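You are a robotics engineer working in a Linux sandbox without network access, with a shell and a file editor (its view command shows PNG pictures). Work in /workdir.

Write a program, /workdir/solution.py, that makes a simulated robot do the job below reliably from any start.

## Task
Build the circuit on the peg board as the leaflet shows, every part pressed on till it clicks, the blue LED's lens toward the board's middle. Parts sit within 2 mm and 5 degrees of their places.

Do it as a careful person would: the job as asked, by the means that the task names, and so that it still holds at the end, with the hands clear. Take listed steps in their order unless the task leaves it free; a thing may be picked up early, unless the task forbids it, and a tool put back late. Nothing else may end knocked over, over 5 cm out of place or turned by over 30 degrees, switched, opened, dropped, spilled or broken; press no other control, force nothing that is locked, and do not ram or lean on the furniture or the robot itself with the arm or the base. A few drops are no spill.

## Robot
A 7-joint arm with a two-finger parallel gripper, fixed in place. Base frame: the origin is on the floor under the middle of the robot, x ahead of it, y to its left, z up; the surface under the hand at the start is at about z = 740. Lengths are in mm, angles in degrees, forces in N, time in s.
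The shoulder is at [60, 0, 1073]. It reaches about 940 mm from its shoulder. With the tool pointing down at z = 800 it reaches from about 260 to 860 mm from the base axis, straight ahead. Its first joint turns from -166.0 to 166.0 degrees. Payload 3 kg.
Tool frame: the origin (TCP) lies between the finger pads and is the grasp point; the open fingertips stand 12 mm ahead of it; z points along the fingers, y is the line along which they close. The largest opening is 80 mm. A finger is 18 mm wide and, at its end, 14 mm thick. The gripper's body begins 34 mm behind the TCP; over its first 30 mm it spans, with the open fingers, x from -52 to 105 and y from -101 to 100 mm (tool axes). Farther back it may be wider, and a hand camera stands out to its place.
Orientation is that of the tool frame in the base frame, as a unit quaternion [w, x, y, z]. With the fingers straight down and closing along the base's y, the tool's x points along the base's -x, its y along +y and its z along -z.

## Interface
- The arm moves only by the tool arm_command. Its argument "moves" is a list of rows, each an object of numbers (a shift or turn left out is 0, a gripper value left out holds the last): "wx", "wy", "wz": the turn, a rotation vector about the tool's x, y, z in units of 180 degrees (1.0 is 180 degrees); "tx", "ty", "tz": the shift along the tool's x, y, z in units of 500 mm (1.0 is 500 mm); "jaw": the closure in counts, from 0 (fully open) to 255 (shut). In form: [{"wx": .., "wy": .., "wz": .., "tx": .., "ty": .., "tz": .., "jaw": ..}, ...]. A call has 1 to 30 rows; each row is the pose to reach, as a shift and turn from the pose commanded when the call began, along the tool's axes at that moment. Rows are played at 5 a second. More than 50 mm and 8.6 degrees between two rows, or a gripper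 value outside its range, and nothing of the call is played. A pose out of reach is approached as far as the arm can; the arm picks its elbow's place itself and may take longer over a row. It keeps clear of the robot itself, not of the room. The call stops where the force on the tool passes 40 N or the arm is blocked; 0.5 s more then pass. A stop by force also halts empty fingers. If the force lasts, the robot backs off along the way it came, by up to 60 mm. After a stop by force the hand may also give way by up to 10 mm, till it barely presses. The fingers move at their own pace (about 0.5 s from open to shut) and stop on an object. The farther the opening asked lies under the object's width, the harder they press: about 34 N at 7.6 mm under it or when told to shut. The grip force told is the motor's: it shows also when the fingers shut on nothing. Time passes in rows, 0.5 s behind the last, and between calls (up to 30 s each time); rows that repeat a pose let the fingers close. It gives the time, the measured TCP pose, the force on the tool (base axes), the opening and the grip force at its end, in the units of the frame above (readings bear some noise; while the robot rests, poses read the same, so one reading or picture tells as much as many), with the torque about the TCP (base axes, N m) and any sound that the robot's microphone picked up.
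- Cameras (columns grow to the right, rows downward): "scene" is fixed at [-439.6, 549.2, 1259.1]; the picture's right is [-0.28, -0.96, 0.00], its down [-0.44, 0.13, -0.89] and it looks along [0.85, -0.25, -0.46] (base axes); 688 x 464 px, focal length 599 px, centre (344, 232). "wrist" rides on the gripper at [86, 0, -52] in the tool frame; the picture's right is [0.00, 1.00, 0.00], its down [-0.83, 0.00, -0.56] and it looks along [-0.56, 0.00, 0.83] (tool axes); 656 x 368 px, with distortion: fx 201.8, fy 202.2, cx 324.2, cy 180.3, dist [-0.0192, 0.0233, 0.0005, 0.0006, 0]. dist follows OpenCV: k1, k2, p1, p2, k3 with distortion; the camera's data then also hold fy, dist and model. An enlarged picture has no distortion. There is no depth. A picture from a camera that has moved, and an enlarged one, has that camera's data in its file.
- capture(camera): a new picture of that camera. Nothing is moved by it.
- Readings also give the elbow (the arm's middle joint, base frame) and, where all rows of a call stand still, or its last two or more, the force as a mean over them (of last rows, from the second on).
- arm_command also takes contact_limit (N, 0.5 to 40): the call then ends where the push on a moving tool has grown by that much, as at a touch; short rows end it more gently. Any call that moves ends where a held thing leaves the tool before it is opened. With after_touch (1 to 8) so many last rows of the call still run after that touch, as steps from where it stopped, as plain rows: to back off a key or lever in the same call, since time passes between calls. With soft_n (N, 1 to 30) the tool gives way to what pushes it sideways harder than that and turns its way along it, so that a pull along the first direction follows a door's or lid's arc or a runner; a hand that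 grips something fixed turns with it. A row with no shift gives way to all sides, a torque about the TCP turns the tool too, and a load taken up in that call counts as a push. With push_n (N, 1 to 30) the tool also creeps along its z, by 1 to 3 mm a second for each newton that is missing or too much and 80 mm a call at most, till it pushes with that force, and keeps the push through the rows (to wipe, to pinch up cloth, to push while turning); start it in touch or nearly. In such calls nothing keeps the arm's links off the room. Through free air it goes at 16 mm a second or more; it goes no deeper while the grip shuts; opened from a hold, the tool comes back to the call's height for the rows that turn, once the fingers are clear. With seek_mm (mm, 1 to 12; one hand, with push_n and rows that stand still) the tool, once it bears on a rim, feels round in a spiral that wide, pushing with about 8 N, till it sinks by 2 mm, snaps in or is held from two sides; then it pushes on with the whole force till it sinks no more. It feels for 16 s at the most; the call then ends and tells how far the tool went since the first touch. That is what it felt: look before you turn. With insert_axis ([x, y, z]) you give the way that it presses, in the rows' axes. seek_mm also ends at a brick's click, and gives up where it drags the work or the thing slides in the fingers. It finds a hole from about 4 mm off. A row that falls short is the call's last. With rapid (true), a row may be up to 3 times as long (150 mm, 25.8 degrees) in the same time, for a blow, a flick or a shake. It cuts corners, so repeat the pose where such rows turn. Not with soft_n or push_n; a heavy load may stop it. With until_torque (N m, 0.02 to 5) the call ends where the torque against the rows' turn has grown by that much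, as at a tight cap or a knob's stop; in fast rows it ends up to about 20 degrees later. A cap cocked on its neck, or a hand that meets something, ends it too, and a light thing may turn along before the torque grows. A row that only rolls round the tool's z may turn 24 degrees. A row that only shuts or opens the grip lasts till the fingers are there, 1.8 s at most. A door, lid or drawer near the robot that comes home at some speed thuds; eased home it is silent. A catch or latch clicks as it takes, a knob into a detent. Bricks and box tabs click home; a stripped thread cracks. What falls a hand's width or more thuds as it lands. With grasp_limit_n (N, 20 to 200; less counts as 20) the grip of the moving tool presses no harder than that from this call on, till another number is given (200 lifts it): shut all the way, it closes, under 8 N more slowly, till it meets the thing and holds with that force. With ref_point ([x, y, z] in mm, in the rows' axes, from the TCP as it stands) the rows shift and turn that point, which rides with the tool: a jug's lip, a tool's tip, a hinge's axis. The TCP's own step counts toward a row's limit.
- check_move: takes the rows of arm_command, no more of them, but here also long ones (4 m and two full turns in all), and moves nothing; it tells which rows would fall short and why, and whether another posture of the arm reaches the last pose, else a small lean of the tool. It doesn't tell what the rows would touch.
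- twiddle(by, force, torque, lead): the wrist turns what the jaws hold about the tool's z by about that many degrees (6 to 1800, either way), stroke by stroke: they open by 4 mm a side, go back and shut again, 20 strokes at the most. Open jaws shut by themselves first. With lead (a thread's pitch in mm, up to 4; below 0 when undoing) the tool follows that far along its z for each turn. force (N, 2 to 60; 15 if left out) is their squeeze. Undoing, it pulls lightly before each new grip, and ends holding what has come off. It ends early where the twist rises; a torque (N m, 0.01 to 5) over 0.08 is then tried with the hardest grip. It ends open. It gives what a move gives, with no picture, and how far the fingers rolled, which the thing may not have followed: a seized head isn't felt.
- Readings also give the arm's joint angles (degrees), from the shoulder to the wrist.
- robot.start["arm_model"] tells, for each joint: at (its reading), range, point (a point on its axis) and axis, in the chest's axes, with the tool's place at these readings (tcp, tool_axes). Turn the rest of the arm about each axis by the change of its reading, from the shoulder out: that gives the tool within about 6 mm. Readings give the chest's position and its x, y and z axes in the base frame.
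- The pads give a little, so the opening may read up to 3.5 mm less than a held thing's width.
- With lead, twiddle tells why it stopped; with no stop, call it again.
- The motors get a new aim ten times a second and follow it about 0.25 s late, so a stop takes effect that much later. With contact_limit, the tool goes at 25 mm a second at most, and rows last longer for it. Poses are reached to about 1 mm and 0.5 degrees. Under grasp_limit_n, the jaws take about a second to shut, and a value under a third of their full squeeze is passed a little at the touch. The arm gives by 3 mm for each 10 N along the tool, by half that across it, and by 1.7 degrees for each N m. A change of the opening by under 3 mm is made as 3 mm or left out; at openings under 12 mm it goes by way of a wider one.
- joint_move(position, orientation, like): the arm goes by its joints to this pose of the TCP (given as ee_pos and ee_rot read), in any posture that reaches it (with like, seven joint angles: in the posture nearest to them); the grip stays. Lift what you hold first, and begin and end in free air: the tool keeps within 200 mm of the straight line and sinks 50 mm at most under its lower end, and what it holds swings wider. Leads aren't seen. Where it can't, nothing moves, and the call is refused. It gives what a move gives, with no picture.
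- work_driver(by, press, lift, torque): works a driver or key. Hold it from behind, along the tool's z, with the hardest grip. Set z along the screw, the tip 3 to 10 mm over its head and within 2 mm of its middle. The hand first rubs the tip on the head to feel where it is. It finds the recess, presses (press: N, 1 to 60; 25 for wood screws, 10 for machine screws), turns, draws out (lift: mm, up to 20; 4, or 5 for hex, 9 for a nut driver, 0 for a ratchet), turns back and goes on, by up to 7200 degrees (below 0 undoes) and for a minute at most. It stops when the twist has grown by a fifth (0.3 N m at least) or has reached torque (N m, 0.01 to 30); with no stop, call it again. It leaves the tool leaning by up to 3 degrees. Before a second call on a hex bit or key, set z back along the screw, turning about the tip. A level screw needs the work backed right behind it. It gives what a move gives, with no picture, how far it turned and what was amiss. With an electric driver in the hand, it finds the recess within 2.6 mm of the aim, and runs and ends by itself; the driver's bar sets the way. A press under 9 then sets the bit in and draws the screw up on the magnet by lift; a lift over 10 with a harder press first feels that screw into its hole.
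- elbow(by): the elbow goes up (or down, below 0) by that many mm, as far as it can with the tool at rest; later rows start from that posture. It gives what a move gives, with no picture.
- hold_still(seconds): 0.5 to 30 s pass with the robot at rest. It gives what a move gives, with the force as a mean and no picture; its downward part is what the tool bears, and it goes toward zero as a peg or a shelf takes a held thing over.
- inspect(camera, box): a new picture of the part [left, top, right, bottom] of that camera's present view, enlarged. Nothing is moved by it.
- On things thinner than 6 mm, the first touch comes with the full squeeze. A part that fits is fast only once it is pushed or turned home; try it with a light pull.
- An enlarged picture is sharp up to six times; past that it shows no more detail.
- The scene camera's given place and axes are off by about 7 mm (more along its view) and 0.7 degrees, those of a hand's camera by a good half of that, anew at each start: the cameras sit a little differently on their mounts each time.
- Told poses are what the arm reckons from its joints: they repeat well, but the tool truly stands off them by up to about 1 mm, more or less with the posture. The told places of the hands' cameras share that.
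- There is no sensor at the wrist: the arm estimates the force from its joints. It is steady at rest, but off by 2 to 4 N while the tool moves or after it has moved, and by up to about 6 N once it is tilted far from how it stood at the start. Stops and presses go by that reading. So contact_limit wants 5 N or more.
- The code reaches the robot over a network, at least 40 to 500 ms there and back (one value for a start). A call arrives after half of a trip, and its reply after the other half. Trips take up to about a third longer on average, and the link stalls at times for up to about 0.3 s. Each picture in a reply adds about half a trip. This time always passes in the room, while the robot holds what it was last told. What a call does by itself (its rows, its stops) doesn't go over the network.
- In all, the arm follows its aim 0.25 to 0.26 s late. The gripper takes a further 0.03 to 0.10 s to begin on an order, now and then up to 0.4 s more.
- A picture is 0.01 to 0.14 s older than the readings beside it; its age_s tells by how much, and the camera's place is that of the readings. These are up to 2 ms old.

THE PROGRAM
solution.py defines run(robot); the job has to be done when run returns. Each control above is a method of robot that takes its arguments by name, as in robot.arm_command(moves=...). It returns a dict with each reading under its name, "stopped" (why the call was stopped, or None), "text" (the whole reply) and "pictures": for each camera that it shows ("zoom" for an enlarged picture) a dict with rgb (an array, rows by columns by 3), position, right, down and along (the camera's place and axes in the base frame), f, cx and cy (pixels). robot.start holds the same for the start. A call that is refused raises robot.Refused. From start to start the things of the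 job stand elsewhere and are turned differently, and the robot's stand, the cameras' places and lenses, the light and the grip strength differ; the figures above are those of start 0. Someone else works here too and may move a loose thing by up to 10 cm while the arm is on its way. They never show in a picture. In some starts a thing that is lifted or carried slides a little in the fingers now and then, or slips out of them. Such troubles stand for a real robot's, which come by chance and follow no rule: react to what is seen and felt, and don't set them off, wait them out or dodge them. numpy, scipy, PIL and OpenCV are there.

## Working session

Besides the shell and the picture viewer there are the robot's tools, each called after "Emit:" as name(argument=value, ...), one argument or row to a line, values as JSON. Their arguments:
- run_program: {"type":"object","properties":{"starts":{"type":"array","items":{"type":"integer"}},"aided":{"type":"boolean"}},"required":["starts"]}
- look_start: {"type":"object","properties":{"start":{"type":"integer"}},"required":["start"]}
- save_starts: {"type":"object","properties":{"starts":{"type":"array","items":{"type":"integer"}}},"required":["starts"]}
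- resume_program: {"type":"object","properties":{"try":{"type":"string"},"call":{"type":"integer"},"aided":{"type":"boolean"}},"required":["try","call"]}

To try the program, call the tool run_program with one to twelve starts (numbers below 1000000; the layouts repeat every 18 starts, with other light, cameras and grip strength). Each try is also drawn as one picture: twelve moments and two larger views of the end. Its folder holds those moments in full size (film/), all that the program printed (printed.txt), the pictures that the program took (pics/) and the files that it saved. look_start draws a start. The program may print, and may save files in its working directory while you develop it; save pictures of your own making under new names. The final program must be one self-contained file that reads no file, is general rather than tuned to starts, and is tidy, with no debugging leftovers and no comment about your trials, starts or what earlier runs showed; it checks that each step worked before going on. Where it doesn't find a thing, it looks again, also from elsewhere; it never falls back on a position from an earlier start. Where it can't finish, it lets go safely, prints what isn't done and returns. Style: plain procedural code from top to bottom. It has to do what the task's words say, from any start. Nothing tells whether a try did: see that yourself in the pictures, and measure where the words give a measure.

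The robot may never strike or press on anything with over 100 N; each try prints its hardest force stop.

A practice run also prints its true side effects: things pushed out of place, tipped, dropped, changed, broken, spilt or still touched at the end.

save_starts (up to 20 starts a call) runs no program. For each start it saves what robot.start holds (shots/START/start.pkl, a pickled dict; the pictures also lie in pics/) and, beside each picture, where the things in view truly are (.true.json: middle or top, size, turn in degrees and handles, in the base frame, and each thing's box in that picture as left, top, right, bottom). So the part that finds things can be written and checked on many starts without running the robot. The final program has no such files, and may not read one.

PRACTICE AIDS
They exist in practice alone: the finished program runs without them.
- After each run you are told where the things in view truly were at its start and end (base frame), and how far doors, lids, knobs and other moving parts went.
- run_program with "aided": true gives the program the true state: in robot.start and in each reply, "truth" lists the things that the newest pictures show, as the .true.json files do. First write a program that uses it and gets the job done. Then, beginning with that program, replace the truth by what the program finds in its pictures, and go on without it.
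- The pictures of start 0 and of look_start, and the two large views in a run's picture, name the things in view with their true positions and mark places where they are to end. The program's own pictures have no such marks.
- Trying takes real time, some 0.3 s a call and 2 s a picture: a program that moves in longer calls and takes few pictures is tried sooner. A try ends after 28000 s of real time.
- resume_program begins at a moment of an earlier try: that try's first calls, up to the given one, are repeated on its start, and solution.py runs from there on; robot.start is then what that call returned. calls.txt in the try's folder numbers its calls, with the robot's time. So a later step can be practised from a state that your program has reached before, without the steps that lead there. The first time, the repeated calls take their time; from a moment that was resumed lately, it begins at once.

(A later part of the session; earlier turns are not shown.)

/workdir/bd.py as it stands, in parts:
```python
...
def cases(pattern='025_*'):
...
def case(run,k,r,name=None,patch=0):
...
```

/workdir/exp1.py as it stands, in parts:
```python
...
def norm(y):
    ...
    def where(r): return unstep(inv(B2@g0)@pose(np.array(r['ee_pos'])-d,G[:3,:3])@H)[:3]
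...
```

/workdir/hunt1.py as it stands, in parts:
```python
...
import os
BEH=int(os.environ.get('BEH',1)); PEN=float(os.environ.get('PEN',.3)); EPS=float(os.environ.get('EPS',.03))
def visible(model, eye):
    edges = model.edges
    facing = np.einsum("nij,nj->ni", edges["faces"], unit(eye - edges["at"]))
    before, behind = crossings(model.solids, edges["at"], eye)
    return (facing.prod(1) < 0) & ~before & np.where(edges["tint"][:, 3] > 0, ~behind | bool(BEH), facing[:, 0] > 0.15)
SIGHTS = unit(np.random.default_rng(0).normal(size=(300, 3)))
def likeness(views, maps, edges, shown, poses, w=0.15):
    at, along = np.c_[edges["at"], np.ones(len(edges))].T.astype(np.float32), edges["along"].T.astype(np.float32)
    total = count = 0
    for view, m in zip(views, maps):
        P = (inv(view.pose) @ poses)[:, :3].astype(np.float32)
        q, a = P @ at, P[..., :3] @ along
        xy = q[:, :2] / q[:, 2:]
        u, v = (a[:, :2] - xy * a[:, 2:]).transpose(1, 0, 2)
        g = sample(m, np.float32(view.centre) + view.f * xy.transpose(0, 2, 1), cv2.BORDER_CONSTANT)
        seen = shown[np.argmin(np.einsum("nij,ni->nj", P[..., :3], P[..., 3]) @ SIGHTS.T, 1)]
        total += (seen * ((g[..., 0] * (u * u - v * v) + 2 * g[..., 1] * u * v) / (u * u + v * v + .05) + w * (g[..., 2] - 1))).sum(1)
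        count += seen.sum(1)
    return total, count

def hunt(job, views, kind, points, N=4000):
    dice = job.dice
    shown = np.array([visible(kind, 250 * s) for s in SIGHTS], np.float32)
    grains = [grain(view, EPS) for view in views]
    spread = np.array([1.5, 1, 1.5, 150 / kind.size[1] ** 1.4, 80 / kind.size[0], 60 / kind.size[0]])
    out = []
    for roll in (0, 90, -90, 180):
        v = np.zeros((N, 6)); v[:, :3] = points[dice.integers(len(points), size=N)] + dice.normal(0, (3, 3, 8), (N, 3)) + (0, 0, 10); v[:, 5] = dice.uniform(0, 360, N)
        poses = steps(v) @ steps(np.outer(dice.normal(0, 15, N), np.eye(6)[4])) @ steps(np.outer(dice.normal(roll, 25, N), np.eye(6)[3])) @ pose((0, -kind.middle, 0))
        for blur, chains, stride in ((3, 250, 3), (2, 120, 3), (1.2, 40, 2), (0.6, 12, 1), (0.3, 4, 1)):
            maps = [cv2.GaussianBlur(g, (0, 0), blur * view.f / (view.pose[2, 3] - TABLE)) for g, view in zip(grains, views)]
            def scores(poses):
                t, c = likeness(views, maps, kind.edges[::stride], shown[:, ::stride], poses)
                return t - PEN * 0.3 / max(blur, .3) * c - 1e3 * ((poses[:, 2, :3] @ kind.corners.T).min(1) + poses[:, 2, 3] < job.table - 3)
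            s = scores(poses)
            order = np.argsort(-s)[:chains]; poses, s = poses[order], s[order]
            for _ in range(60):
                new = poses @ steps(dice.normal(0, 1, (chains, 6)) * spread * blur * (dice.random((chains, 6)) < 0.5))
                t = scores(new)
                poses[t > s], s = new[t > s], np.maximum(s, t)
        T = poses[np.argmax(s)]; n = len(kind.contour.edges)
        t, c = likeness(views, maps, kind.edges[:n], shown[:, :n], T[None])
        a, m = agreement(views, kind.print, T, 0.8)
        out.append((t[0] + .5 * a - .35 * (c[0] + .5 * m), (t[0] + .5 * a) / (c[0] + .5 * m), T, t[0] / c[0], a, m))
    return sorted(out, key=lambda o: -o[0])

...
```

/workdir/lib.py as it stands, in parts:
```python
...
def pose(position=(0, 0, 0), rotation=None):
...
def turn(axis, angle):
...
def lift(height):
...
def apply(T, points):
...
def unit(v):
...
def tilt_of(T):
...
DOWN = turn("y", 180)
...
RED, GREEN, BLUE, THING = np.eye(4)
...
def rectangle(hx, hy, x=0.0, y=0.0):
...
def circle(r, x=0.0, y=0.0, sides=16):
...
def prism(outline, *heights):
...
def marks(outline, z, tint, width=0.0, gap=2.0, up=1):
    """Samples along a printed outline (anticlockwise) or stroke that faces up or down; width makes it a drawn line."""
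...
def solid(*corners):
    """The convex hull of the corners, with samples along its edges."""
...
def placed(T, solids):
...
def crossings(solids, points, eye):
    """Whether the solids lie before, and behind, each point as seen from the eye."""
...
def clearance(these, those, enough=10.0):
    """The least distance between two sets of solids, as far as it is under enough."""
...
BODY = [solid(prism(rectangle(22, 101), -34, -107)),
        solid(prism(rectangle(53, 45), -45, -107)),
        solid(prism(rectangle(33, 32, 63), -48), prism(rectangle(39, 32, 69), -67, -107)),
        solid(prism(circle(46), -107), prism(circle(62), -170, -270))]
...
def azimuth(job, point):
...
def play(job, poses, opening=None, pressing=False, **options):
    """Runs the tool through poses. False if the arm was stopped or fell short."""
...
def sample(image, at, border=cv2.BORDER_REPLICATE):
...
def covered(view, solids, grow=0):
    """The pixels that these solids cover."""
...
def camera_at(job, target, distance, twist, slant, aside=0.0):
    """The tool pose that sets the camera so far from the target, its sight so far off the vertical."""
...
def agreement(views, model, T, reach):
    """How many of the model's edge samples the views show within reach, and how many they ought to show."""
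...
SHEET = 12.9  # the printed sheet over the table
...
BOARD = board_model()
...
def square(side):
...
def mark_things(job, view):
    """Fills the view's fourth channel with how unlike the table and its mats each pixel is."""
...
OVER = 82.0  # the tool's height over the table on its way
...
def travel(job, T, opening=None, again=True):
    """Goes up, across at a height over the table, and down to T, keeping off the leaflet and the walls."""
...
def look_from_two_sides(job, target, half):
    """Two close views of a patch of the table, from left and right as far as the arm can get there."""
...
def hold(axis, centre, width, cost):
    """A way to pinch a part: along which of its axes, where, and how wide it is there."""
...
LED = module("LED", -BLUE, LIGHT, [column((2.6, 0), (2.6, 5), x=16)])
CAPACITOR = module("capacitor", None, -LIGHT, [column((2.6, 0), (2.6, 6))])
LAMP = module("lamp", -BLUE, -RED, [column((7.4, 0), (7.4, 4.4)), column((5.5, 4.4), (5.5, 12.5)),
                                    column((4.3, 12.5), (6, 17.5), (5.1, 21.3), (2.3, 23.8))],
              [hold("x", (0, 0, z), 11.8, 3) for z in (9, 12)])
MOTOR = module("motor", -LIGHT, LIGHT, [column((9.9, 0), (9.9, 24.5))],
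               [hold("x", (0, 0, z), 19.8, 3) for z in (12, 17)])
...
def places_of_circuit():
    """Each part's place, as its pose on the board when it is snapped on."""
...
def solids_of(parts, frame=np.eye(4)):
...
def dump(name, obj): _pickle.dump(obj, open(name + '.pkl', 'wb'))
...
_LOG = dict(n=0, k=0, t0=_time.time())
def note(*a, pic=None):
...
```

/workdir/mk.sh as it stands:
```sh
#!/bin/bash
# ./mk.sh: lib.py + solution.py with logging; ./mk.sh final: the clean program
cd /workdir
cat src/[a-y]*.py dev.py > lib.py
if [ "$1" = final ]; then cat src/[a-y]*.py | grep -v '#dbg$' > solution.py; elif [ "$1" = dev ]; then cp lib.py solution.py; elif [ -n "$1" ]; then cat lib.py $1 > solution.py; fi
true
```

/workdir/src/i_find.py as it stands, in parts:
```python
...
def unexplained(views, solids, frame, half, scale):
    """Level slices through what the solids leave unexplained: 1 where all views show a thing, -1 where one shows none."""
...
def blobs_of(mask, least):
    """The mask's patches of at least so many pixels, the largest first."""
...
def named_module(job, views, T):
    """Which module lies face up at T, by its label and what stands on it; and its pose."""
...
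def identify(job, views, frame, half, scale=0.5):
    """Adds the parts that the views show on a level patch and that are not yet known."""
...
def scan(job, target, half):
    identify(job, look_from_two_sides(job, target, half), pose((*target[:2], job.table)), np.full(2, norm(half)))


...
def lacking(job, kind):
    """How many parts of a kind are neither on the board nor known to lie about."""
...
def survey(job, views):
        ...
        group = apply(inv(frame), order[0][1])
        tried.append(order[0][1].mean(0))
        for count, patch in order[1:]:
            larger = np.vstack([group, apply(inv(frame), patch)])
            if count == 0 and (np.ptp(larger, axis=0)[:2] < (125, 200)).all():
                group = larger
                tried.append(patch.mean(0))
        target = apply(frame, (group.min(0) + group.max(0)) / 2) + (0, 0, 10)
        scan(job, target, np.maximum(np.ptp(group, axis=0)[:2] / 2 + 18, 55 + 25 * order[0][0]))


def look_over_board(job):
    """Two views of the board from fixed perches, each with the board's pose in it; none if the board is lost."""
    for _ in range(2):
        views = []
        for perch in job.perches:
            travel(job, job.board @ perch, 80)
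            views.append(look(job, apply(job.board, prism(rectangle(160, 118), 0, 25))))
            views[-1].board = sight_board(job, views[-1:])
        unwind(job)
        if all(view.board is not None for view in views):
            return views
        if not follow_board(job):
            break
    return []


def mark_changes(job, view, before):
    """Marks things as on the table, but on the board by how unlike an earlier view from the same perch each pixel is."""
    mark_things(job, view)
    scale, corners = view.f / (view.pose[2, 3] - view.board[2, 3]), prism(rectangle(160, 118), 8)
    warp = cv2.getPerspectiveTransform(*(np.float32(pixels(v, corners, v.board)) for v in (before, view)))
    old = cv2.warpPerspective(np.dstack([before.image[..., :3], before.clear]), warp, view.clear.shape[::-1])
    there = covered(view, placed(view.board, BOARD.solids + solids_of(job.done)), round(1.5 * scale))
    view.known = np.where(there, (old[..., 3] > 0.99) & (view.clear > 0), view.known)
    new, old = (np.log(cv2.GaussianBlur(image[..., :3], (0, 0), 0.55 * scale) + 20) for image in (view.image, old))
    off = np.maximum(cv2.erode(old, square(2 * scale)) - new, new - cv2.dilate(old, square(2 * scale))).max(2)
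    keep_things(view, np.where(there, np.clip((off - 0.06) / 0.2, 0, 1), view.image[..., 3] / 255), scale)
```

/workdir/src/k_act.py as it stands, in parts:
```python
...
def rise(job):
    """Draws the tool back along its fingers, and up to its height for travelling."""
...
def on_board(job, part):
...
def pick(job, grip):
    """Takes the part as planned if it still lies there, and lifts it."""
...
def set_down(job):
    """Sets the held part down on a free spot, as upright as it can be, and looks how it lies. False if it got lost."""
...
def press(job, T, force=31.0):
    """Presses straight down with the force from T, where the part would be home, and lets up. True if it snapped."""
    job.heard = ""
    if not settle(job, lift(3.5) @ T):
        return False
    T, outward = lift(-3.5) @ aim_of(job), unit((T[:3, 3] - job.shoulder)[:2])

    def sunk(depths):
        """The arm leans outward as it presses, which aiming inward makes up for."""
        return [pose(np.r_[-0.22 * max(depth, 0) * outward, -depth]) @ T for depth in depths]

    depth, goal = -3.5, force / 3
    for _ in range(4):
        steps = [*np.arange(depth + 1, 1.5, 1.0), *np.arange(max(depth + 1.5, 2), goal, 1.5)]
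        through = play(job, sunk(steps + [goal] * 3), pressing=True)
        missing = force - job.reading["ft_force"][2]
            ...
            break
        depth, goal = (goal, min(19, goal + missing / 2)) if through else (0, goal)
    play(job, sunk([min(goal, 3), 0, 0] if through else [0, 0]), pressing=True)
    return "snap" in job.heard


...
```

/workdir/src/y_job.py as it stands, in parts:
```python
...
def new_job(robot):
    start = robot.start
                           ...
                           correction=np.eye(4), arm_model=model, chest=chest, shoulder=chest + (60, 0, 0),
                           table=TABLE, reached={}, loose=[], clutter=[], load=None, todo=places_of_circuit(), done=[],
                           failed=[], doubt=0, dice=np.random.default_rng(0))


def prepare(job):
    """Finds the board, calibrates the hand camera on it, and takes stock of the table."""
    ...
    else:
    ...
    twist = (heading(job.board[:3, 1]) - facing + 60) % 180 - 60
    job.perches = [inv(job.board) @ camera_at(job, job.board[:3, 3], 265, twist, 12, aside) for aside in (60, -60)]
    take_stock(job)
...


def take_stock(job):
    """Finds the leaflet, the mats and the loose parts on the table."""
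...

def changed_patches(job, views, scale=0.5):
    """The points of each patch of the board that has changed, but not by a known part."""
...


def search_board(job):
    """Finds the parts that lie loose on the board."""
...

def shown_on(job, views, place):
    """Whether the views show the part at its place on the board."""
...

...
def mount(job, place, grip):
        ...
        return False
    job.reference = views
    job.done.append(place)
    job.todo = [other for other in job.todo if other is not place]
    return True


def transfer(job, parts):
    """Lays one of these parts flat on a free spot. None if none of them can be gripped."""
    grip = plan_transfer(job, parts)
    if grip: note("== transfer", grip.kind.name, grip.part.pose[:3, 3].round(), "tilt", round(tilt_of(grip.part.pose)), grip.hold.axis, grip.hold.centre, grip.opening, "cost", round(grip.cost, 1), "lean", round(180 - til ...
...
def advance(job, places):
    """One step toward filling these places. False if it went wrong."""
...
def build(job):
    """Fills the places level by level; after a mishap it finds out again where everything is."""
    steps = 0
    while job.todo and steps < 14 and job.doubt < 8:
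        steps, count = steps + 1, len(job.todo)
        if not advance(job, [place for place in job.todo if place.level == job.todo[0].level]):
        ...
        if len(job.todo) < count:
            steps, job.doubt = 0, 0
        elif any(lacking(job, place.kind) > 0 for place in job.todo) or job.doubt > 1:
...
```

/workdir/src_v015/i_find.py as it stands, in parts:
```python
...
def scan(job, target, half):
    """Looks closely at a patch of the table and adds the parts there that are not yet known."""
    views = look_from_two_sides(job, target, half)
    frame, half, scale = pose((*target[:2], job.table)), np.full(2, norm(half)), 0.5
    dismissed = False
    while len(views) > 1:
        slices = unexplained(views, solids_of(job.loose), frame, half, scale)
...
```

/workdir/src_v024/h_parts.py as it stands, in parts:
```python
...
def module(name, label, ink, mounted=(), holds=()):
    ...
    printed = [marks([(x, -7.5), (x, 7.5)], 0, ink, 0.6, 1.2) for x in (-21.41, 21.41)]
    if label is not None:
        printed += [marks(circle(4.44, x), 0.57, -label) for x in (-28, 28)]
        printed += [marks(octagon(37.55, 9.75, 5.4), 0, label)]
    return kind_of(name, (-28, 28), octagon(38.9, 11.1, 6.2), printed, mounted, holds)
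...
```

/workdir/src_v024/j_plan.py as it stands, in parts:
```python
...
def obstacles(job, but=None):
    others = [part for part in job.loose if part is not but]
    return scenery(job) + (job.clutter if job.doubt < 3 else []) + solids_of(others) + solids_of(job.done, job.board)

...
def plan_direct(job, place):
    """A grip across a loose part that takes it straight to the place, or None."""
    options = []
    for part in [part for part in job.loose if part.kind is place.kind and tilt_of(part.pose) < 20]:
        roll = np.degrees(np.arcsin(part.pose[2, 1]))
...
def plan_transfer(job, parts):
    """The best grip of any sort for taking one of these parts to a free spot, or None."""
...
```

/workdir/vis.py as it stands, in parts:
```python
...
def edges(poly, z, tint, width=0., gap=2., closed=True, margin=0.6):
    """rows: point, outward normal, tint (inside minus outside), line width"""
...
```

View /workdir/view/a.jpg

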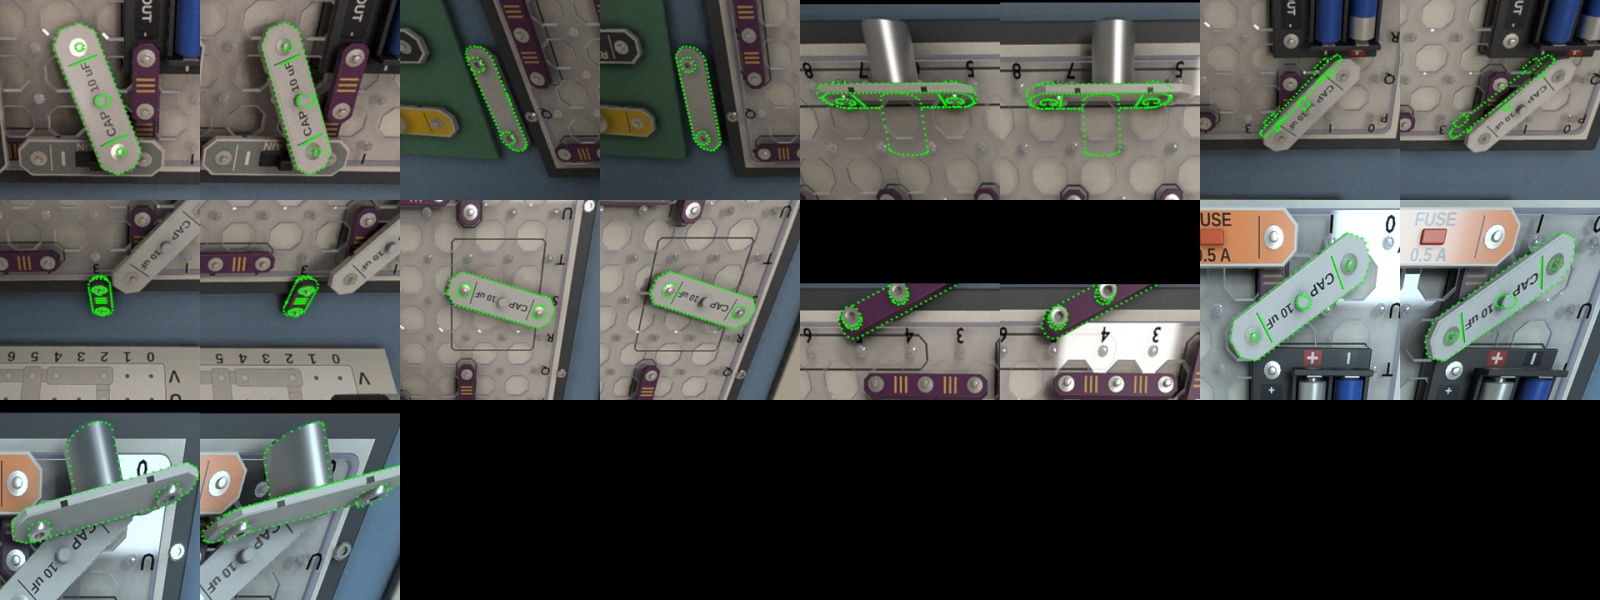

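```bash
cd /workdir && python - <<'EOF'
def sub(path, old, new):
    s=open(path).read(); assert s.count(old)==1, (path, old, s.count(old)); open(path,'w').write(s.replace(old,new))
sub('src/h_parts.py','''    if label is not None:
        printed += [marks(circle(4.44, x), 0.57, -label) for x in (-28, 28)]
''','''    printed += [marks(circle(4.44, x), 0.57, THING if label is None else -label) for x in (-28, 28)]
    if label is not None:
''')
s=open('hunt1.py').read()
s=s.replace('''    shown = np.array([visible(kind, 250 * s) for s in SIGHTS], np.float32)
''','''    shown = np.array([visible(kind, 250 * s) for s in SIGHTS], np.float32)
    plain = kind.edges["tint"][:, 3] > 0
    shown *= np.where(plain, 1, PW)
    shown[:, plain & (np.abs(kind.edges["at"][:, 0]) > kind.studs[-1] - 5) & (np.abs(kind.edges["at"][:, 0]) < kind.studs[-1] + 5) & (np.abs(kind.edges["at"][:, 1]) < 5)] *= SW
''')
s=s.replace("BEH=int(","PW=float(os.environ.get('PW',.5)); SW=float(os.environ.get('SW',.5)); W=float(os.environ.get('W',.15)); BEH=int(").replace("w=0.15","w=W")
s=s.replace('''                return t - PEN''','''                return t - 1e3 * (np.abs((np.degrees(np.arctan2(poses[:, 2, 1], poses[:, 2, 2])) - roll + 180) % 360 - 180) > 50) - PEN''')
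s=s.replace("kind.edges[:n], shown[:, :n]","kind.edges[plain], shown[:, plain]").replace(".5 * a","PW * a").replace(".5 * m","PW * m")
open('hunt1.py','w').write(s)
EOF
./mk.sh; export OMP_NUM_THREADS=1; for o in "SW=1 EPS=.02" "SW=.5 EPS=.012 W=.4" "SW=.5 EPS=.02 W=.4"; do echo $o; env $o python hunt1.py 1 5 6 8 10 16 18 21 23; done
```

```text
SW=1 EPS=.02
1 19 capacitor        [589. 122. 774.] merit 67 share 0.59 contour 0.55 print 48/48 all [(67, 26), (50, 145), (34, 42), (28, 138)] 1.4s
5 26 fuse             [579. 363. 744.] merit 76 share 0.78 contour 0.78 print 0/0 all [(76, 167), (11, 11), (2, 107), (-2, 66)] 1.4s
6 26 motor            [404. 347. 756.] merit 6 share 0.38 contour 0.38 print 0/0 all [(6, 85), (-7, 86), (-31, 178), (-53, 63)] 2.0s
8 26 capacitor        [406. 548. 753.] merit 8 share 0.38 contour 0.38 print 0/0 all [(8, 134), (4, 64), (4, 118), (-11, 60)] 1.4s
10 26 two-stud link    [463. 557. 754.] merit 45 share 0.62 contour 0.48 print 91/92 all [(45, 27), (22, 152), (1, 132), (-4, 131)] 1.3s
16 29 capacitor        [291. 541. 765.] merit 37 share 0.48 contour 0.43 print 48/48 all [(37, 6), (35, 177), (4, 100), (-6, 85)] 1.3s
18 29 three-stud link  [274. 407. 755.] merit 27 share 0.48 contour 0.42 print 53/70 all [(27, 152), (10, 138), (6, 137), (3, 25)] 1.9s
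21 32 capacitor        [298. 452. 768.] merit 53 share 0.54 contour 0.50 print 48/48 all [(53, 20), (23, 159), (3, 138), (-9, 84)] 1.6s
23 32 motor            [269. 455. 772.] merit 18 share 0.43 contour 0.43 print 0/0 all [(18, 112), (15, 111), (11, 158), (-17, 30)] 2.1s
SW=.5 EPS=.012 W=.4
1 19 capacitor        [588. 123. 776.] merit 62 share 0.62 contour 0.59 print 39/48 all [(62, 34), (53, 146), (32, 138), (32, 138)] 1.5s
5 26 fuse             [579. 363. 744.] merit 75 share 0.85 contour 0.85 print 0/0 all [(75, 165), (19, 11), (4, 65), (2, 110)] 1.4s
6 26 motor            [405. 345. 761.] merit -2 share 0.34 contour 0.36 print 7/45 all [(-2, 76), (-2, 76), (-34, 120), (-41, 50)] 2.0s
8 26 capacitor        [406. 548. 753.] merit 11 share 0.41 contour 0.41 print 0/0 all [(11, 135), (8, 62), (2, 68), (-15, 61)] 1.4s
10 26 two-stud link    [464. 557. 753.] merit 47 share 0.68 contour 0.54 print 90/92 all [(47, 27), (20, 153), (19, 49), (14, 48)] 1.3s
16 29 capacitor        [291. 542. 762.] merit 33 share 0.57 contour 0.57 print 0/0 all [(33, 175), (26, 4), (13, 88), (4, 85)] 1.9s
18 29 three-stud link  [274. 407. 755.] merit 20 share 0.46 contour 0.39 print 53/71 all [(20, 157), (2, 101), (0, 26), (-10, 96)] 2.0s
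21 32 capacitor        [298. 452. 767.] merit 39 share 0.52 contour 0.46 print 48/48 all [(39, 21), (22, 151), (-3, 84), (-6, 128)] 1.6s
23 32 motor            [269. 455. 773.] merit 26 share 0.49 contour 0.49 print 0/0 all [(26, 112), (18, 157), (4, 89), (-12, 30)] 2.2s
SW=.5 EPS=.02 W=.4
1 19 capacitor        [589. 122. 774.] merit 61 share 0.61 contour 0.57 print 48/48 all [(61, 27), (50, 146), (28, 138), (26, 138)] 1.3s
5 26 fuse             [578. 363. 746.] merit 62 share 0.77 contour 0.77 print 0/0 all [(62, 158), (14, 10), (-2, 110), (-24, 110)] 1.3s
6 26 motor            [404. 346. 752.] merit -1 share 0.35 contour 0.35 print 0/0 all [(-1, 83), (-9, 76), (-39, 118), (-51, 71)] 1.8s
8 26 capacitor        [406. 548. 754.] merit 7 share 0.39 contour 0.39 print 0/0 all [(7, 135), (6, 64), (4, 117), (-6, 60)] 1.3s
10 26 two-stud link    [464. 557. 753.] merit 44 share 0.66 contour 0.51 print 89/92 all [(44, 27), (20, 152), (17, 48), (11, 48)] 1.3s
16 29 capacitor        [291. 542. 762.] merit 30 share 0.55 contour 0.55 print 0/0 all [(30, 175), (23, 3), (8, 88), (-4, 85)] 1.3s
18 29 three-stud link  [274. 407. 754.] merit 17 share 0.44 contour 0.37 print 54/71 all [(17, 153), (-3, 103), (-8, 27), (-13, 97)] 1.8s
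21 32 capacitor        [298. 452. 768.] merit 32 share 0.49 contour 0.43 print 48/48 all [(32, 21), (18, 150), (-5, 84), (-7, 129)] 1.4s
23 32 motor            [295. 460. 764.] merit 13 share 0.43 contour 0.43 print 0/0 all [(13, 159), (12, 111), (-6, 90), (-17, 30)] 2.0s
```

View /workdir/view/a.jpg

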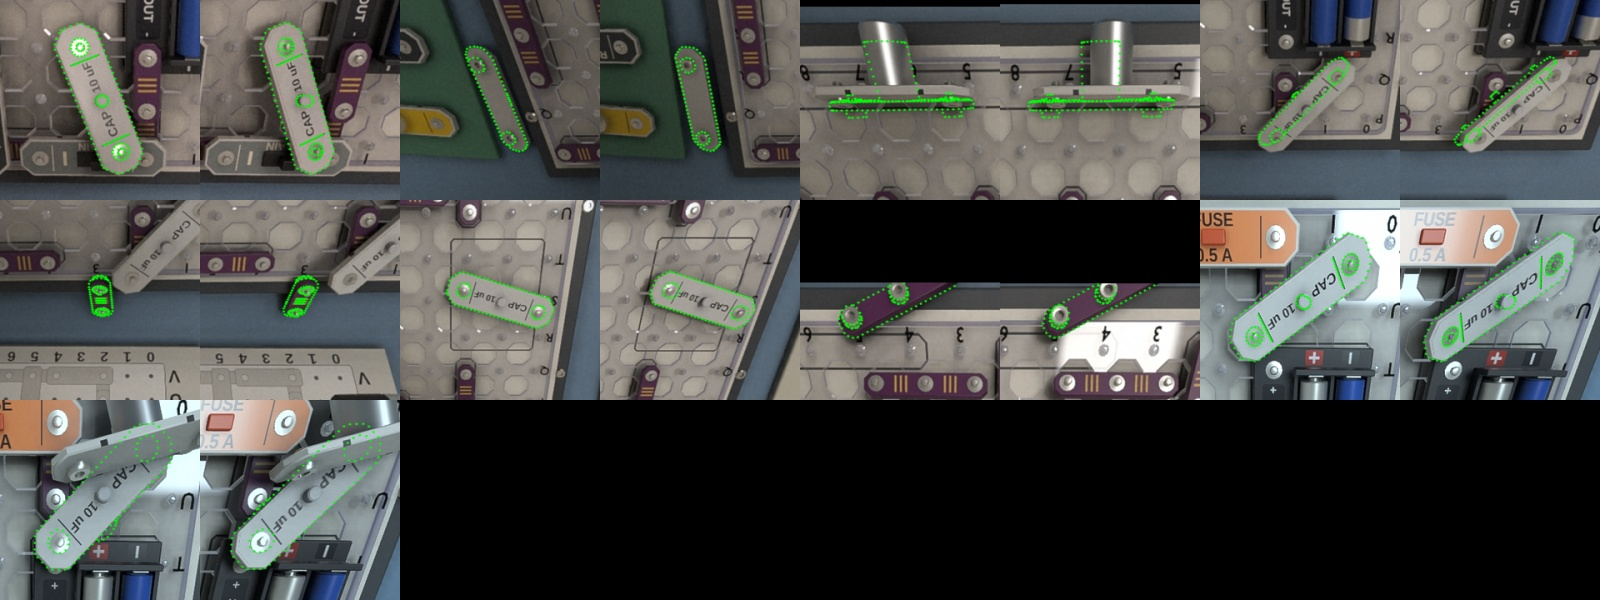

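```bash
cd /workdir && cat > src/i_hunt.py <<'EOF'


# ---------------------------------------------------------------- hunting for a part that has fallen
# It may lie in any pose and against any background, so many poses are tried at once on the
# pictures' own edges. An edge's direction is kept as a vector of twice its angle.

SIGHTS = unit(np.random.default_rng(0).normal(size=(300, 3)))


def steps(v):
    T = np.tile(np.eye(4), (len(v), 1, 1))
    T[:, :3, 3], T[:, :3, :3] = v[:, :3], Rotation.from_rotvec(v[:, 3:], degrees=True).as_matrix()
    return T


def edges_shown(kind, eye):
    """How much each of a part's edge samples counts as seen from the eye."""
    edges = kind.edges
    facing = np.einsum("nij,nj->ni", edges["faces"], unit(eye - edges["at"]))
    shown = (facing.prod(1) < 0) & ~crossings(kind.solids, edges["at"], eye)[0]
    return shown * np.where(edges["tint"][:, 3] > 0, 1, 0.5 * (facing[:, 0] > 0.15))


def grain(job, view, region):
    """A map of the directions of the view's edges within a region; its third channel is the region itself."""
    dy, dx = np.gradient(np.log(cv2.GaussianBlur(view.image[..., :3], (0, 0), 0.7) + 20), axis=(0, 1))
    xx, xy, yy = (dx * dx).mean(2), (dx * dy).mean(2), (dy * dy).mean(2)
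    inside = covered(view, [region]) & ~covered(view, solids_of(job.loose)) & (view.clear > 0)
    inside &= ~view.known | (cv2.dilate(view.image[..., 3], square(9)) > 100)
    return np.float32(np.dstack([yy - xx, -2 * xy, xx + yy + 0.0004]) / (xx + yy + 0.0004)[..., None] * inside[..., None])


def likeness(views, maps, edges, shown, poses):
    """For each pose, how many of the edge samples the maps bear out, and how many they ought to."""
    at, along = np.float32(np.c_[edges["at"], np.ones(len(edges))].T), np.float32(edges["along"].T)
    agreed = sought = 0
    for view, image in zip(views, maps):
        P = np.float32((inv(view.pose) @ poses)[:, :3])
        q, a = P @ at, P[..., :3] @ along
        xy = q[:, :2] / q[:, 2:]
        u, v = (a[:, :2] - xy * a[:, 2:]).transpose(1, 0, 2)
        g = sample(image, np.float32(view.centre) + view.f * xy.transpose(0, 2, 1), cv2.BORDER_CONSTANT)
        weight = shown[np.argmin(np.einsum("nij,ni->nj", P[..., :3], P[..., 3]) @ SIGHTS.T, 1)]
        match = (g[..., 0] * (u * u - v * v) + 2 * g[..., 1] * u * v) / (u * u + v * v + 0.05)
        agreed, sought = agreed + (weight * (match + 0.3 * (g[..., 2] - 1))).sum(1), sought + weight.sum(1)
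    return agreed, sought


def sunk(job, kind, poses):
    """Which poses would put the part into the board or the table."""
    x, y, z = ((inv(job.board) @ poses)[:, :3] @ np.c_[kind.corners, np.ones(len(kind.corners))][::3].T).transpose(1, 0, 2)
    return (z < np.where((np.abs(x) < 152) & (np.abs(y) < 110), -1.5, -SHEET - 2.5)).any(1)


def likeliest(job, views, grains, kind, patch):
    """The part's likeliest pose about a patch for each way up that it may lie, each with its merit and share."""
    shown, dice, parts = np.float32([edges_shown(kind, 250 * sight) for sight in SIGHTS]), job.dice, []
    spread = np.array([1.5, 1, 1.5, 150 / kind.size[1] ** 1.4, 80 / kind.size[0], 60 / kind.size[0]])
    for roll in (0, 90, -90, 180):
        starts = np.c_[dice.choice(patch, 9000) + dice.normal((0, 0, 10), (3, 3, 8), (9000, 3)), np.zeros((9000, 2)), dice.uniform(0, 360, 9000)]
        poses = (steps(starts) @ steps(np.outer(dice.normal(0, 15, 9000), np.eye(6)[4]))
                 @ steps(np.outer(dice.normal(roll, 25, 9000), np.eye(6)[3])) @ pose((0, -kind.middle, 0)))
        for blur, count, stride in ((3, 500, 3), (2, 250, 3), (1.2, 100, 2), (0.6, 24, 1), (0.3, 6, 1)):
            maps = [cv2.GaussianBlur(g, (0, 0), blur * view.f / norm(view.pose[:3, 3] - patch[0])) for g, view in zip(grains, views)]

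            def merits(poses):
                agreed, sought = likeness(views, maps, kind.edges[::stride], shown[:, ::stride], poses)
                rolled = np.cos(np.arctan2(poses[:, 2, 1], poses[:, 2, 2]) - np.radians(roll)) < 0.6
                return agreed - 0.09 / blur * sought - 1000 * (rolled | sunk(job, kind, poses))

            merit = merits(poses)
            poses, merit = poses[np.argsort(-merit)[:count]], -np.sort(-merit)[:count]
            for _ in range(60):
                trials = poses @ steps(dice.normal(0, blur * spread, (count, 6)) * dice.integers(2, size=(count, 6)))
                tried = merits(trials)
                poses[tried > merit], merit = trials[tried > merit], np.maximum(merit, tried)
        T, plain = poses[np.argmax(merit)], kind.edges["tint"][:, 3] > 0
        agreed, sought = (np.ravel(likeness(views, maps, kind.edges[plain], shown[:, plain], T[None]))
                          + 0.5 * np.array(agreement(views, SimpleNamespace(solids=kind.solids, edges=kind.edges[~plain]), T, 0.8)))
        parts.append(SimpleNamespace(kind=kind, pose=T, merit=agreed - 0.35 * sought, share=agreed / sought))
    return parts


def hunt(job, views, patch):
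    """Adds the lacking part that the views show about a patch of points, if there is one."""
    kinds = {place.kind.name: place.kind for place in job.todo if lacking(job, place.kind) > 0}
    if len(views) < 2 or not kinds:
        return False
    outline = (cv2.convexHull(np.float32(patch[:, :2])) + circle(5, sides=8)).reshape(-1, 2)
    region = solid(prism(outline, patch[0, 2], patch[0, 2] + 25))
    grains = [grain(job, view, region) for view in views]
    parts = [part for kind in kinds.values() for part in likeliest(job, views, grains, kind, patch)]
    part = max(parts, key=lambda part: part.merit)
    note("hunt", views[0].k, part.kind.name, part.pose[:3, 3], "share", round(part.share, 2), [(round(p.merit), round(tilt_of(p.pose))) for p in parts], pic=(views[0], part.kind, part.pose))  #dbg
    dump(f"patch{views[0].k:03d}", patch)  #dbg
    if part.share > 0.42:
        if part.kind is LED and tilt_of(part.pose) < 50:
            part.pose = named_module(job, views, part.pose)[1]
        job.loose.append(part)
    return part.share > 0.42
EOF
python - <<'EOF'
def sub(path, old, new):
    s=open(path).read(); assert s.count(old)==1, (path, old, s.count(old)); open(path,'w').write(s.replace(old,new))
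s=open('src/y_job.py').read()
i,j=s.index('def changed_patches'),s.index('def shown_on')
s=s[:i]+'''def search_board(job, scale=0.5):
    """Finds the parts that lie loose on the board or on its rim; what else has changed there is kept clear of."""
    job.loose, job.strays = [part for part in job.loose if not on_board(job, part)], []
    views = look_over_board(job, 50)
    if not (views and job.reference):
        return
    note("search", _LOG["k"] - 1, "ref", job.reference[0].k)  #dbg
    for view, before in zip(views, job.reference):
        mark_changes(job, view, before)
    frame, half = job.board @ lift(2), np.array((210, 170))
    shown = unexplained(views, solids_of(job.loose), frame, half, scale).max(0) > 0
    for blob in blobs_of(cv2.morphologyEx(np.uint8(shown), cv2.MORPH_CLOSE, square(6 * scale)), 150 * scale ** 2)[:4]:
        patch = np.c_[np.argwhere(blob)[:, ::-1] / scale - half, np.zeros(blob.sum())]
        if (np.abs(patch[:, :2]) < (150, 108)).all(1).any():
            patch = apply(frame, patch)
            reach = max(55, norm(patch - patch.mean(0), axis=1).max() + 15)
            if not hunt(job, look_from_two_sides(job, patch.mean(0) + (0, 0, 10), (reach, reach)), patch):
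                job.strays.append(solid(patch, patch + (0, 0, 20)))
    note("searched board", [(p.kind.name, p.pose[:3, 3].round().tolist(), round(tilt_of(p.pose))) for p in job.loose if on_board(job, p)], "strays", len(job.strays))  #dbg


'''+s[j:]
open('src/y_job.py','w').write(s)
sub('src/y_job.py','clutter=[], load','clutter=[], strays=[], load')
sub('src/y_job.py','''    job.perches = [inv(job.board) @ camera_at(job, job.board[:3, 3], 265, twist, 12, aside) for aside in (60, -60)]''',
'''    target = job.board[:3, 3] - apply(turn("z", facing + twist), (40, 0, 0))
    job.perches = [inv(job.board) @ camera_at(job, target, 270, twist, 10, aside) for aside in (60, -60)]''')
sub('src/y_job.py','''    job.reference = views
    job.done.append(place)
    job.todo = [other for other in job.todo if other is not place]
''','''    job.done.append(place)
    job.todo = [other for other in job.todo if other is not place]
    if job.strays or any(on_board(job, part) for part in job.loose):
        for before in job.reference:
            before.clear[covered(before, solids_of([place], before.board), 10)] = 0
    else:
        job.reference = views
''')
sub('src/i_find.py','def look_over_board(job):','def look_over_board(job, margin=0):')
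sub('src/i_find.py','prism(rectangle(160, 118), 0, 25))))','prism(rectangle(160 + margin, 118 + margin), 0, 25))))')
sub('src/i_find.py','''    there = covered(view, placed(view.board, BOARD.solids + solids_of(job.done)), round(1.5 * scale))''','''    there = covered(view, placed(view.board, BOARD.solids + solids_of(job.done)), round(3 * scale))''')
sub('src/i_find.py','''    identify(job, look_from_two_sides(job, target, half), pose((*target[:2], job.table)), np.full(2, norm(half)))
''','''    views = look_from_two_sides(job, target, half)
    identify(job, views, pose((*target[:2], job.table)), np.full(2, norm(half)))
    return views
''')
sub('src/i_find.py','''        scan(job, target, np.maximum(np.ptp(group, axis=0)[:2] / 2 + 18, 55 + 25 * order[0][0]))
''','''        known = len(job.loose)
        close = scan(job, target, np.maximum(np.ptp(group, axis=0)[:2] / 2 + 18, 55 + 25 * order[0][0]))
        if order[0][0] and len(job.loose) == known:
            hunt(job, close, order[0][1])
''')
sub('src/j_plan.py','(job.clutter if job.doubt < 3 else [])','(job.clutter + job.strays if job.doubt < 3 else [])')
sub('src/j_plan.py','''    options = []
    for part in [part for part in job.loose if part.kind is place.kind and tilt_of(part.pose) < 20]:''','''    options, fallen = [], solids_of([part for part in job.loose if on_board(job, part)]) + job.strays * (job.doubt < 3)
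    if fallen and clearance(solids_of([place], job.board), fallen) < 1:
        return None
    for part in [part for part in job.loose if part.kind is place.kind and tilt_of(part.pose) < 20]:''')
sub('src/k_act.py','''    def sunk(depths):''','''    def lowered(depths):''')
sub('src/k_act.py','play(job, sunk(steps + [goal] * 3)','play(job, lowered(depths + [goal] * 3)')
sub('src/k_act.py','        steps = [*np.arange','        depths = [*np.arange')
sub('src/k_act.py','play(job, sunk([min','play(job, lowered([min')
sub('src/y_job.py','''    steps = 0
    while job.todo and steps < 14 and job.doubt < 8:
        steps, count = steps + 1, len(job.todo)''','''    tries = 0
    while job.todo and tries < 14 and job.doubt < 8:
        tries, count = tries + 1, len(job.todo)''')
sub('src/y_job.py','steps, job.doubt = 0, 0','tries, job.doubt = 0, 0')
EOF
cat > exp15.py <<'EOF'


# drop-and-recover test: some parts are mounted, others are let fall over the board and fetched off again
def run(robot):
    job = new_job(robot)
    prepare(job)
    rng = np.random.default_rng(int(abs(robot.start['pictures']['scene']['position'][0]) * 1000))
    keep = [4, 9, 13, 16][int(rng.integers(4))]
    for _ in range(keep + 8):
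        if len(job.done) < keep:
            advance(job, [place for place in job.todo if place.level == job.todo[0].level])
    for n in range(9):
        likes = [(p.kind in (LAMP, MOTOR, CAPACITOR)) * .25 + (p.kind.size[1] < 7) * .25 + rng.random() for p in job.loose]
        for part in [job.loose[k] for k in np.argsort(likes)[::-1]]:
            grip = plan_transfer(job, [part])
            if grip and grip.cost < 16: break
        if not grip or not pick(job, grip):
            take_stock(job); continue
        if tilt_of(part.pose) > 25:
            set_down(job); continue
        at = apply(job.board, (rng.uniform(-140, 140), rng.uniform(-100, 105), 0))
        T = pose((*at[:2], job.table + OVER)) @ turn('z', azimuth(job, at) + rng.uniform(-90, 90)) @ DOWN
        if clearance(placed(T, BODY), job.tall, 20) < 10:
            T = pose((*job.board[:2, 3], job.table + OVER)) @ turn('z', azimuth(job, at)) @ DOWN
        A = pose(np.r_[rng.uniform(-30, 30, 2), 0]) @ T
        travel(job, A)
        play(job, [A, T, T, T], min(80, grip.hold.width + 8)); job.load = None
        note('DROPPED', part.kind.name, inv(job.board) @ T[:, 3])
        job.doubt = 0
        for attempt in range(4):
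            search_board(job)
            if lacking(job, part.kind) > 0: take_stock(job)
            on = [p for p in job.loose if on_board(job, p)]
            if not on and lacking(job, part.kind) <= 0: note('RECOVERED', attempt); break
            went = transfer(job, on)
            note('went', went)
            if went and lacking(job, part.kind) <= 0: note('RECOVERED', attempt); break
            job.doubt += 1; rise(job)
        else:
            note('GAVE UP'); job.doubt = 0
            job.loose = [p for p in job.loose if not on_board(job, p)]
            job.todo.remove([p for p in job.todo if p.kind is part.kind][0]) if False else None
            k = [i for i, p in enumerate(job.todo) if p.kind is part.kind][0]; del job.todo[k]
            job.reference = look_over_board(job)
EOF
./mk.sh exp15.py; cat > t37.py <<'EOF'
from bd import *
import time
lib.dump=lambda *a: None; lib.note=lambda *a,**k: print(*a)
for i in (1,6,8,16,23):
    c=cases()[i]; job,views,close=case(*c); job.strays=[]
    for v,b in zip(views,job.reference): mark_changes(job,v,b)
    frame,half=job.board@lift(2),np.array((156,114)); shown=unexplained(views,solids_of(job.loose),frame,half,.5).max(0)>0
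    blob=blobs_of(shown,30)[0]; patch=apply(frame,np.c_[np.argwhere(blob)[:,::-1]/.5-half,np.zeros(blob.sum())])
    for v in close: mark_things(job,v); v.k=0
    job.todo=[[p for p in places_of_circuit() if p.kind.name==c[3]][0]]; job.loose=[]
    t=time.time(); hunt(job,close,patch); print(time.time()-t)
EOF
python t37.py
```

```text
hunt 0 capacitor [588.86 122.19 773.78] share 0.67 [(90, 27), (60, 39), (63, 39), (57, 145)]
4.323970794677734
hunt 0 motor [401.62 341.43 767.23] share 0.49 [(-14, 42), (35, 84), (-26, 72), (-13, 152)]
5.633764028549194
hunt 0 capacitor [403.43 547.25 769.85] share 0.54 [(53, 14), (8, 67), (8, 65), (30, 157)]
3.664696216583252
hunt 0 capacitor [304.09 538.85 775.62] share 0.36 [(-43, 62), (-11, 93), (2, 99), (-17, 135)]
3.2093160152435303
hunt 0 motor [269.85 454.42 777.16] share 0.54 [(-10, 20), (40, 112), (4, 90), (-13, 161)]
6.963608503341675
```

```bash
cd /workdir && python bd.py 16 17
```

```text
Traceback (most recent call last):
  File "/workdir/bd.py", line 26, in <module>
    job,views,close=case(*c); print(c,[(len(p)*4,apply(inv(job.board),p.mean(0)).round()) for p in changed_patches(job,views)],round(close[0].f))
                                                                                                   ^^^^^^^^^^^^^^^
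NameError: name 'changed_patches' is not defined
```

View /workdir/view/a.jpg

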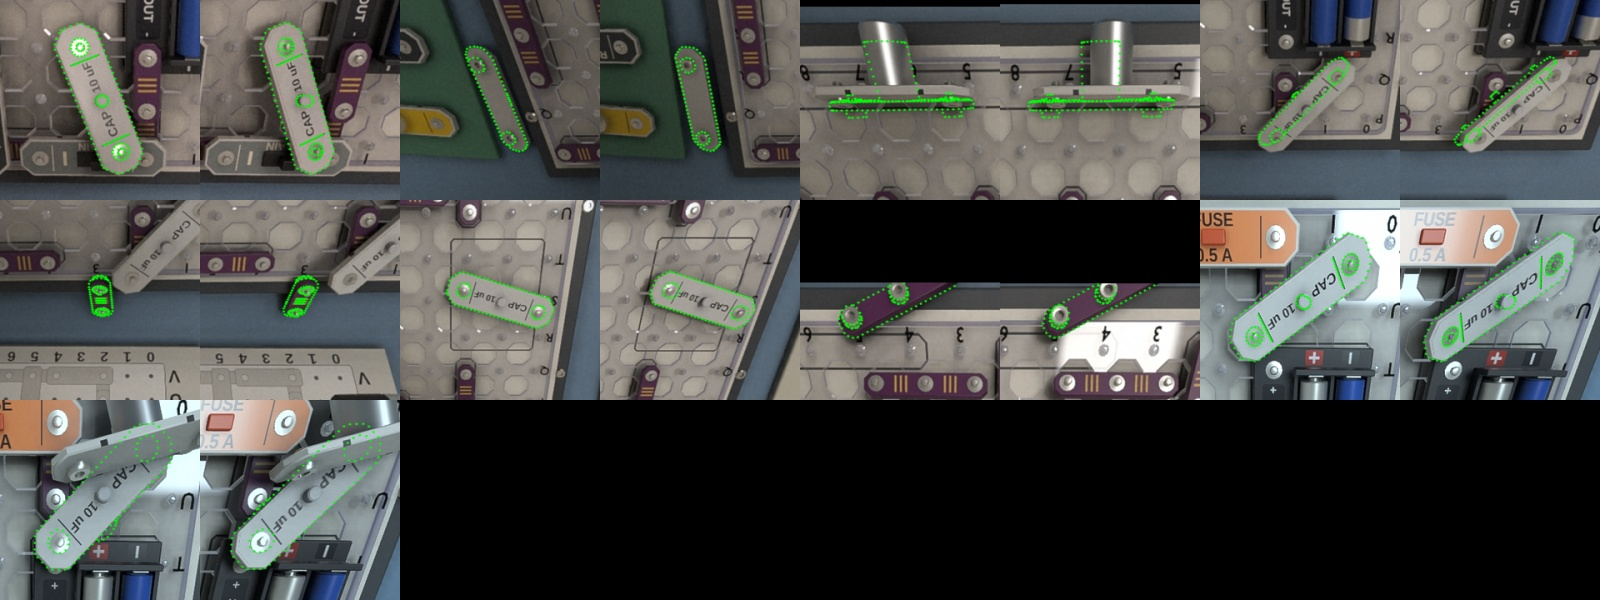

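```bash
cd /workdir && sed -i 's/circle(5, sides=8)/circle(7, sides=8)/' src/i_hunt.py && sed -i 's/cv2.MORPH_CLOSE, square(6 \* scale)), 150/cv2.MORPH_CLOSE, square(14 * scale)), 150/' src/y_job.py && sed -i 's/blobs_of(shown,30)/blobs_of(cv2.morphologyEx(np.uint8(shown),cv2.MORPH_CLOSE,square(7)),30)/' t37.py && ./mk.sh exp15.py && python t37.py
```

```text
hunt 0 capacitor [588.98 122.37 773.54] share 0.66 [(88, 27), (61, 39), (63, 39), (57, 146)]
2.6768434047698975
hunt 0 motor [401.71 341.2  765.87] share 0.52 [(-32, 44), (42, 84), (-18, 71), (-11, 133)]
4.029383420944214
hunt 0 capacitor [402.89 547.15 770.2 ] share 0.59 [(67, 14), (8, 66), (6, 63), (42, 158)]
5.014380693435669
hunt 0 capacitor [290.81 541.58 764.9 ] share 0.64 [(82, 5), (25, 143), (22, 143), (64, 175)]
3.54892635345459
hunt 0 motor [269.73 454.38 776.95] share 0.55 [(-15, 27), (42, 112), (2, 90), (-13, 141)]
5.948487758636475
```

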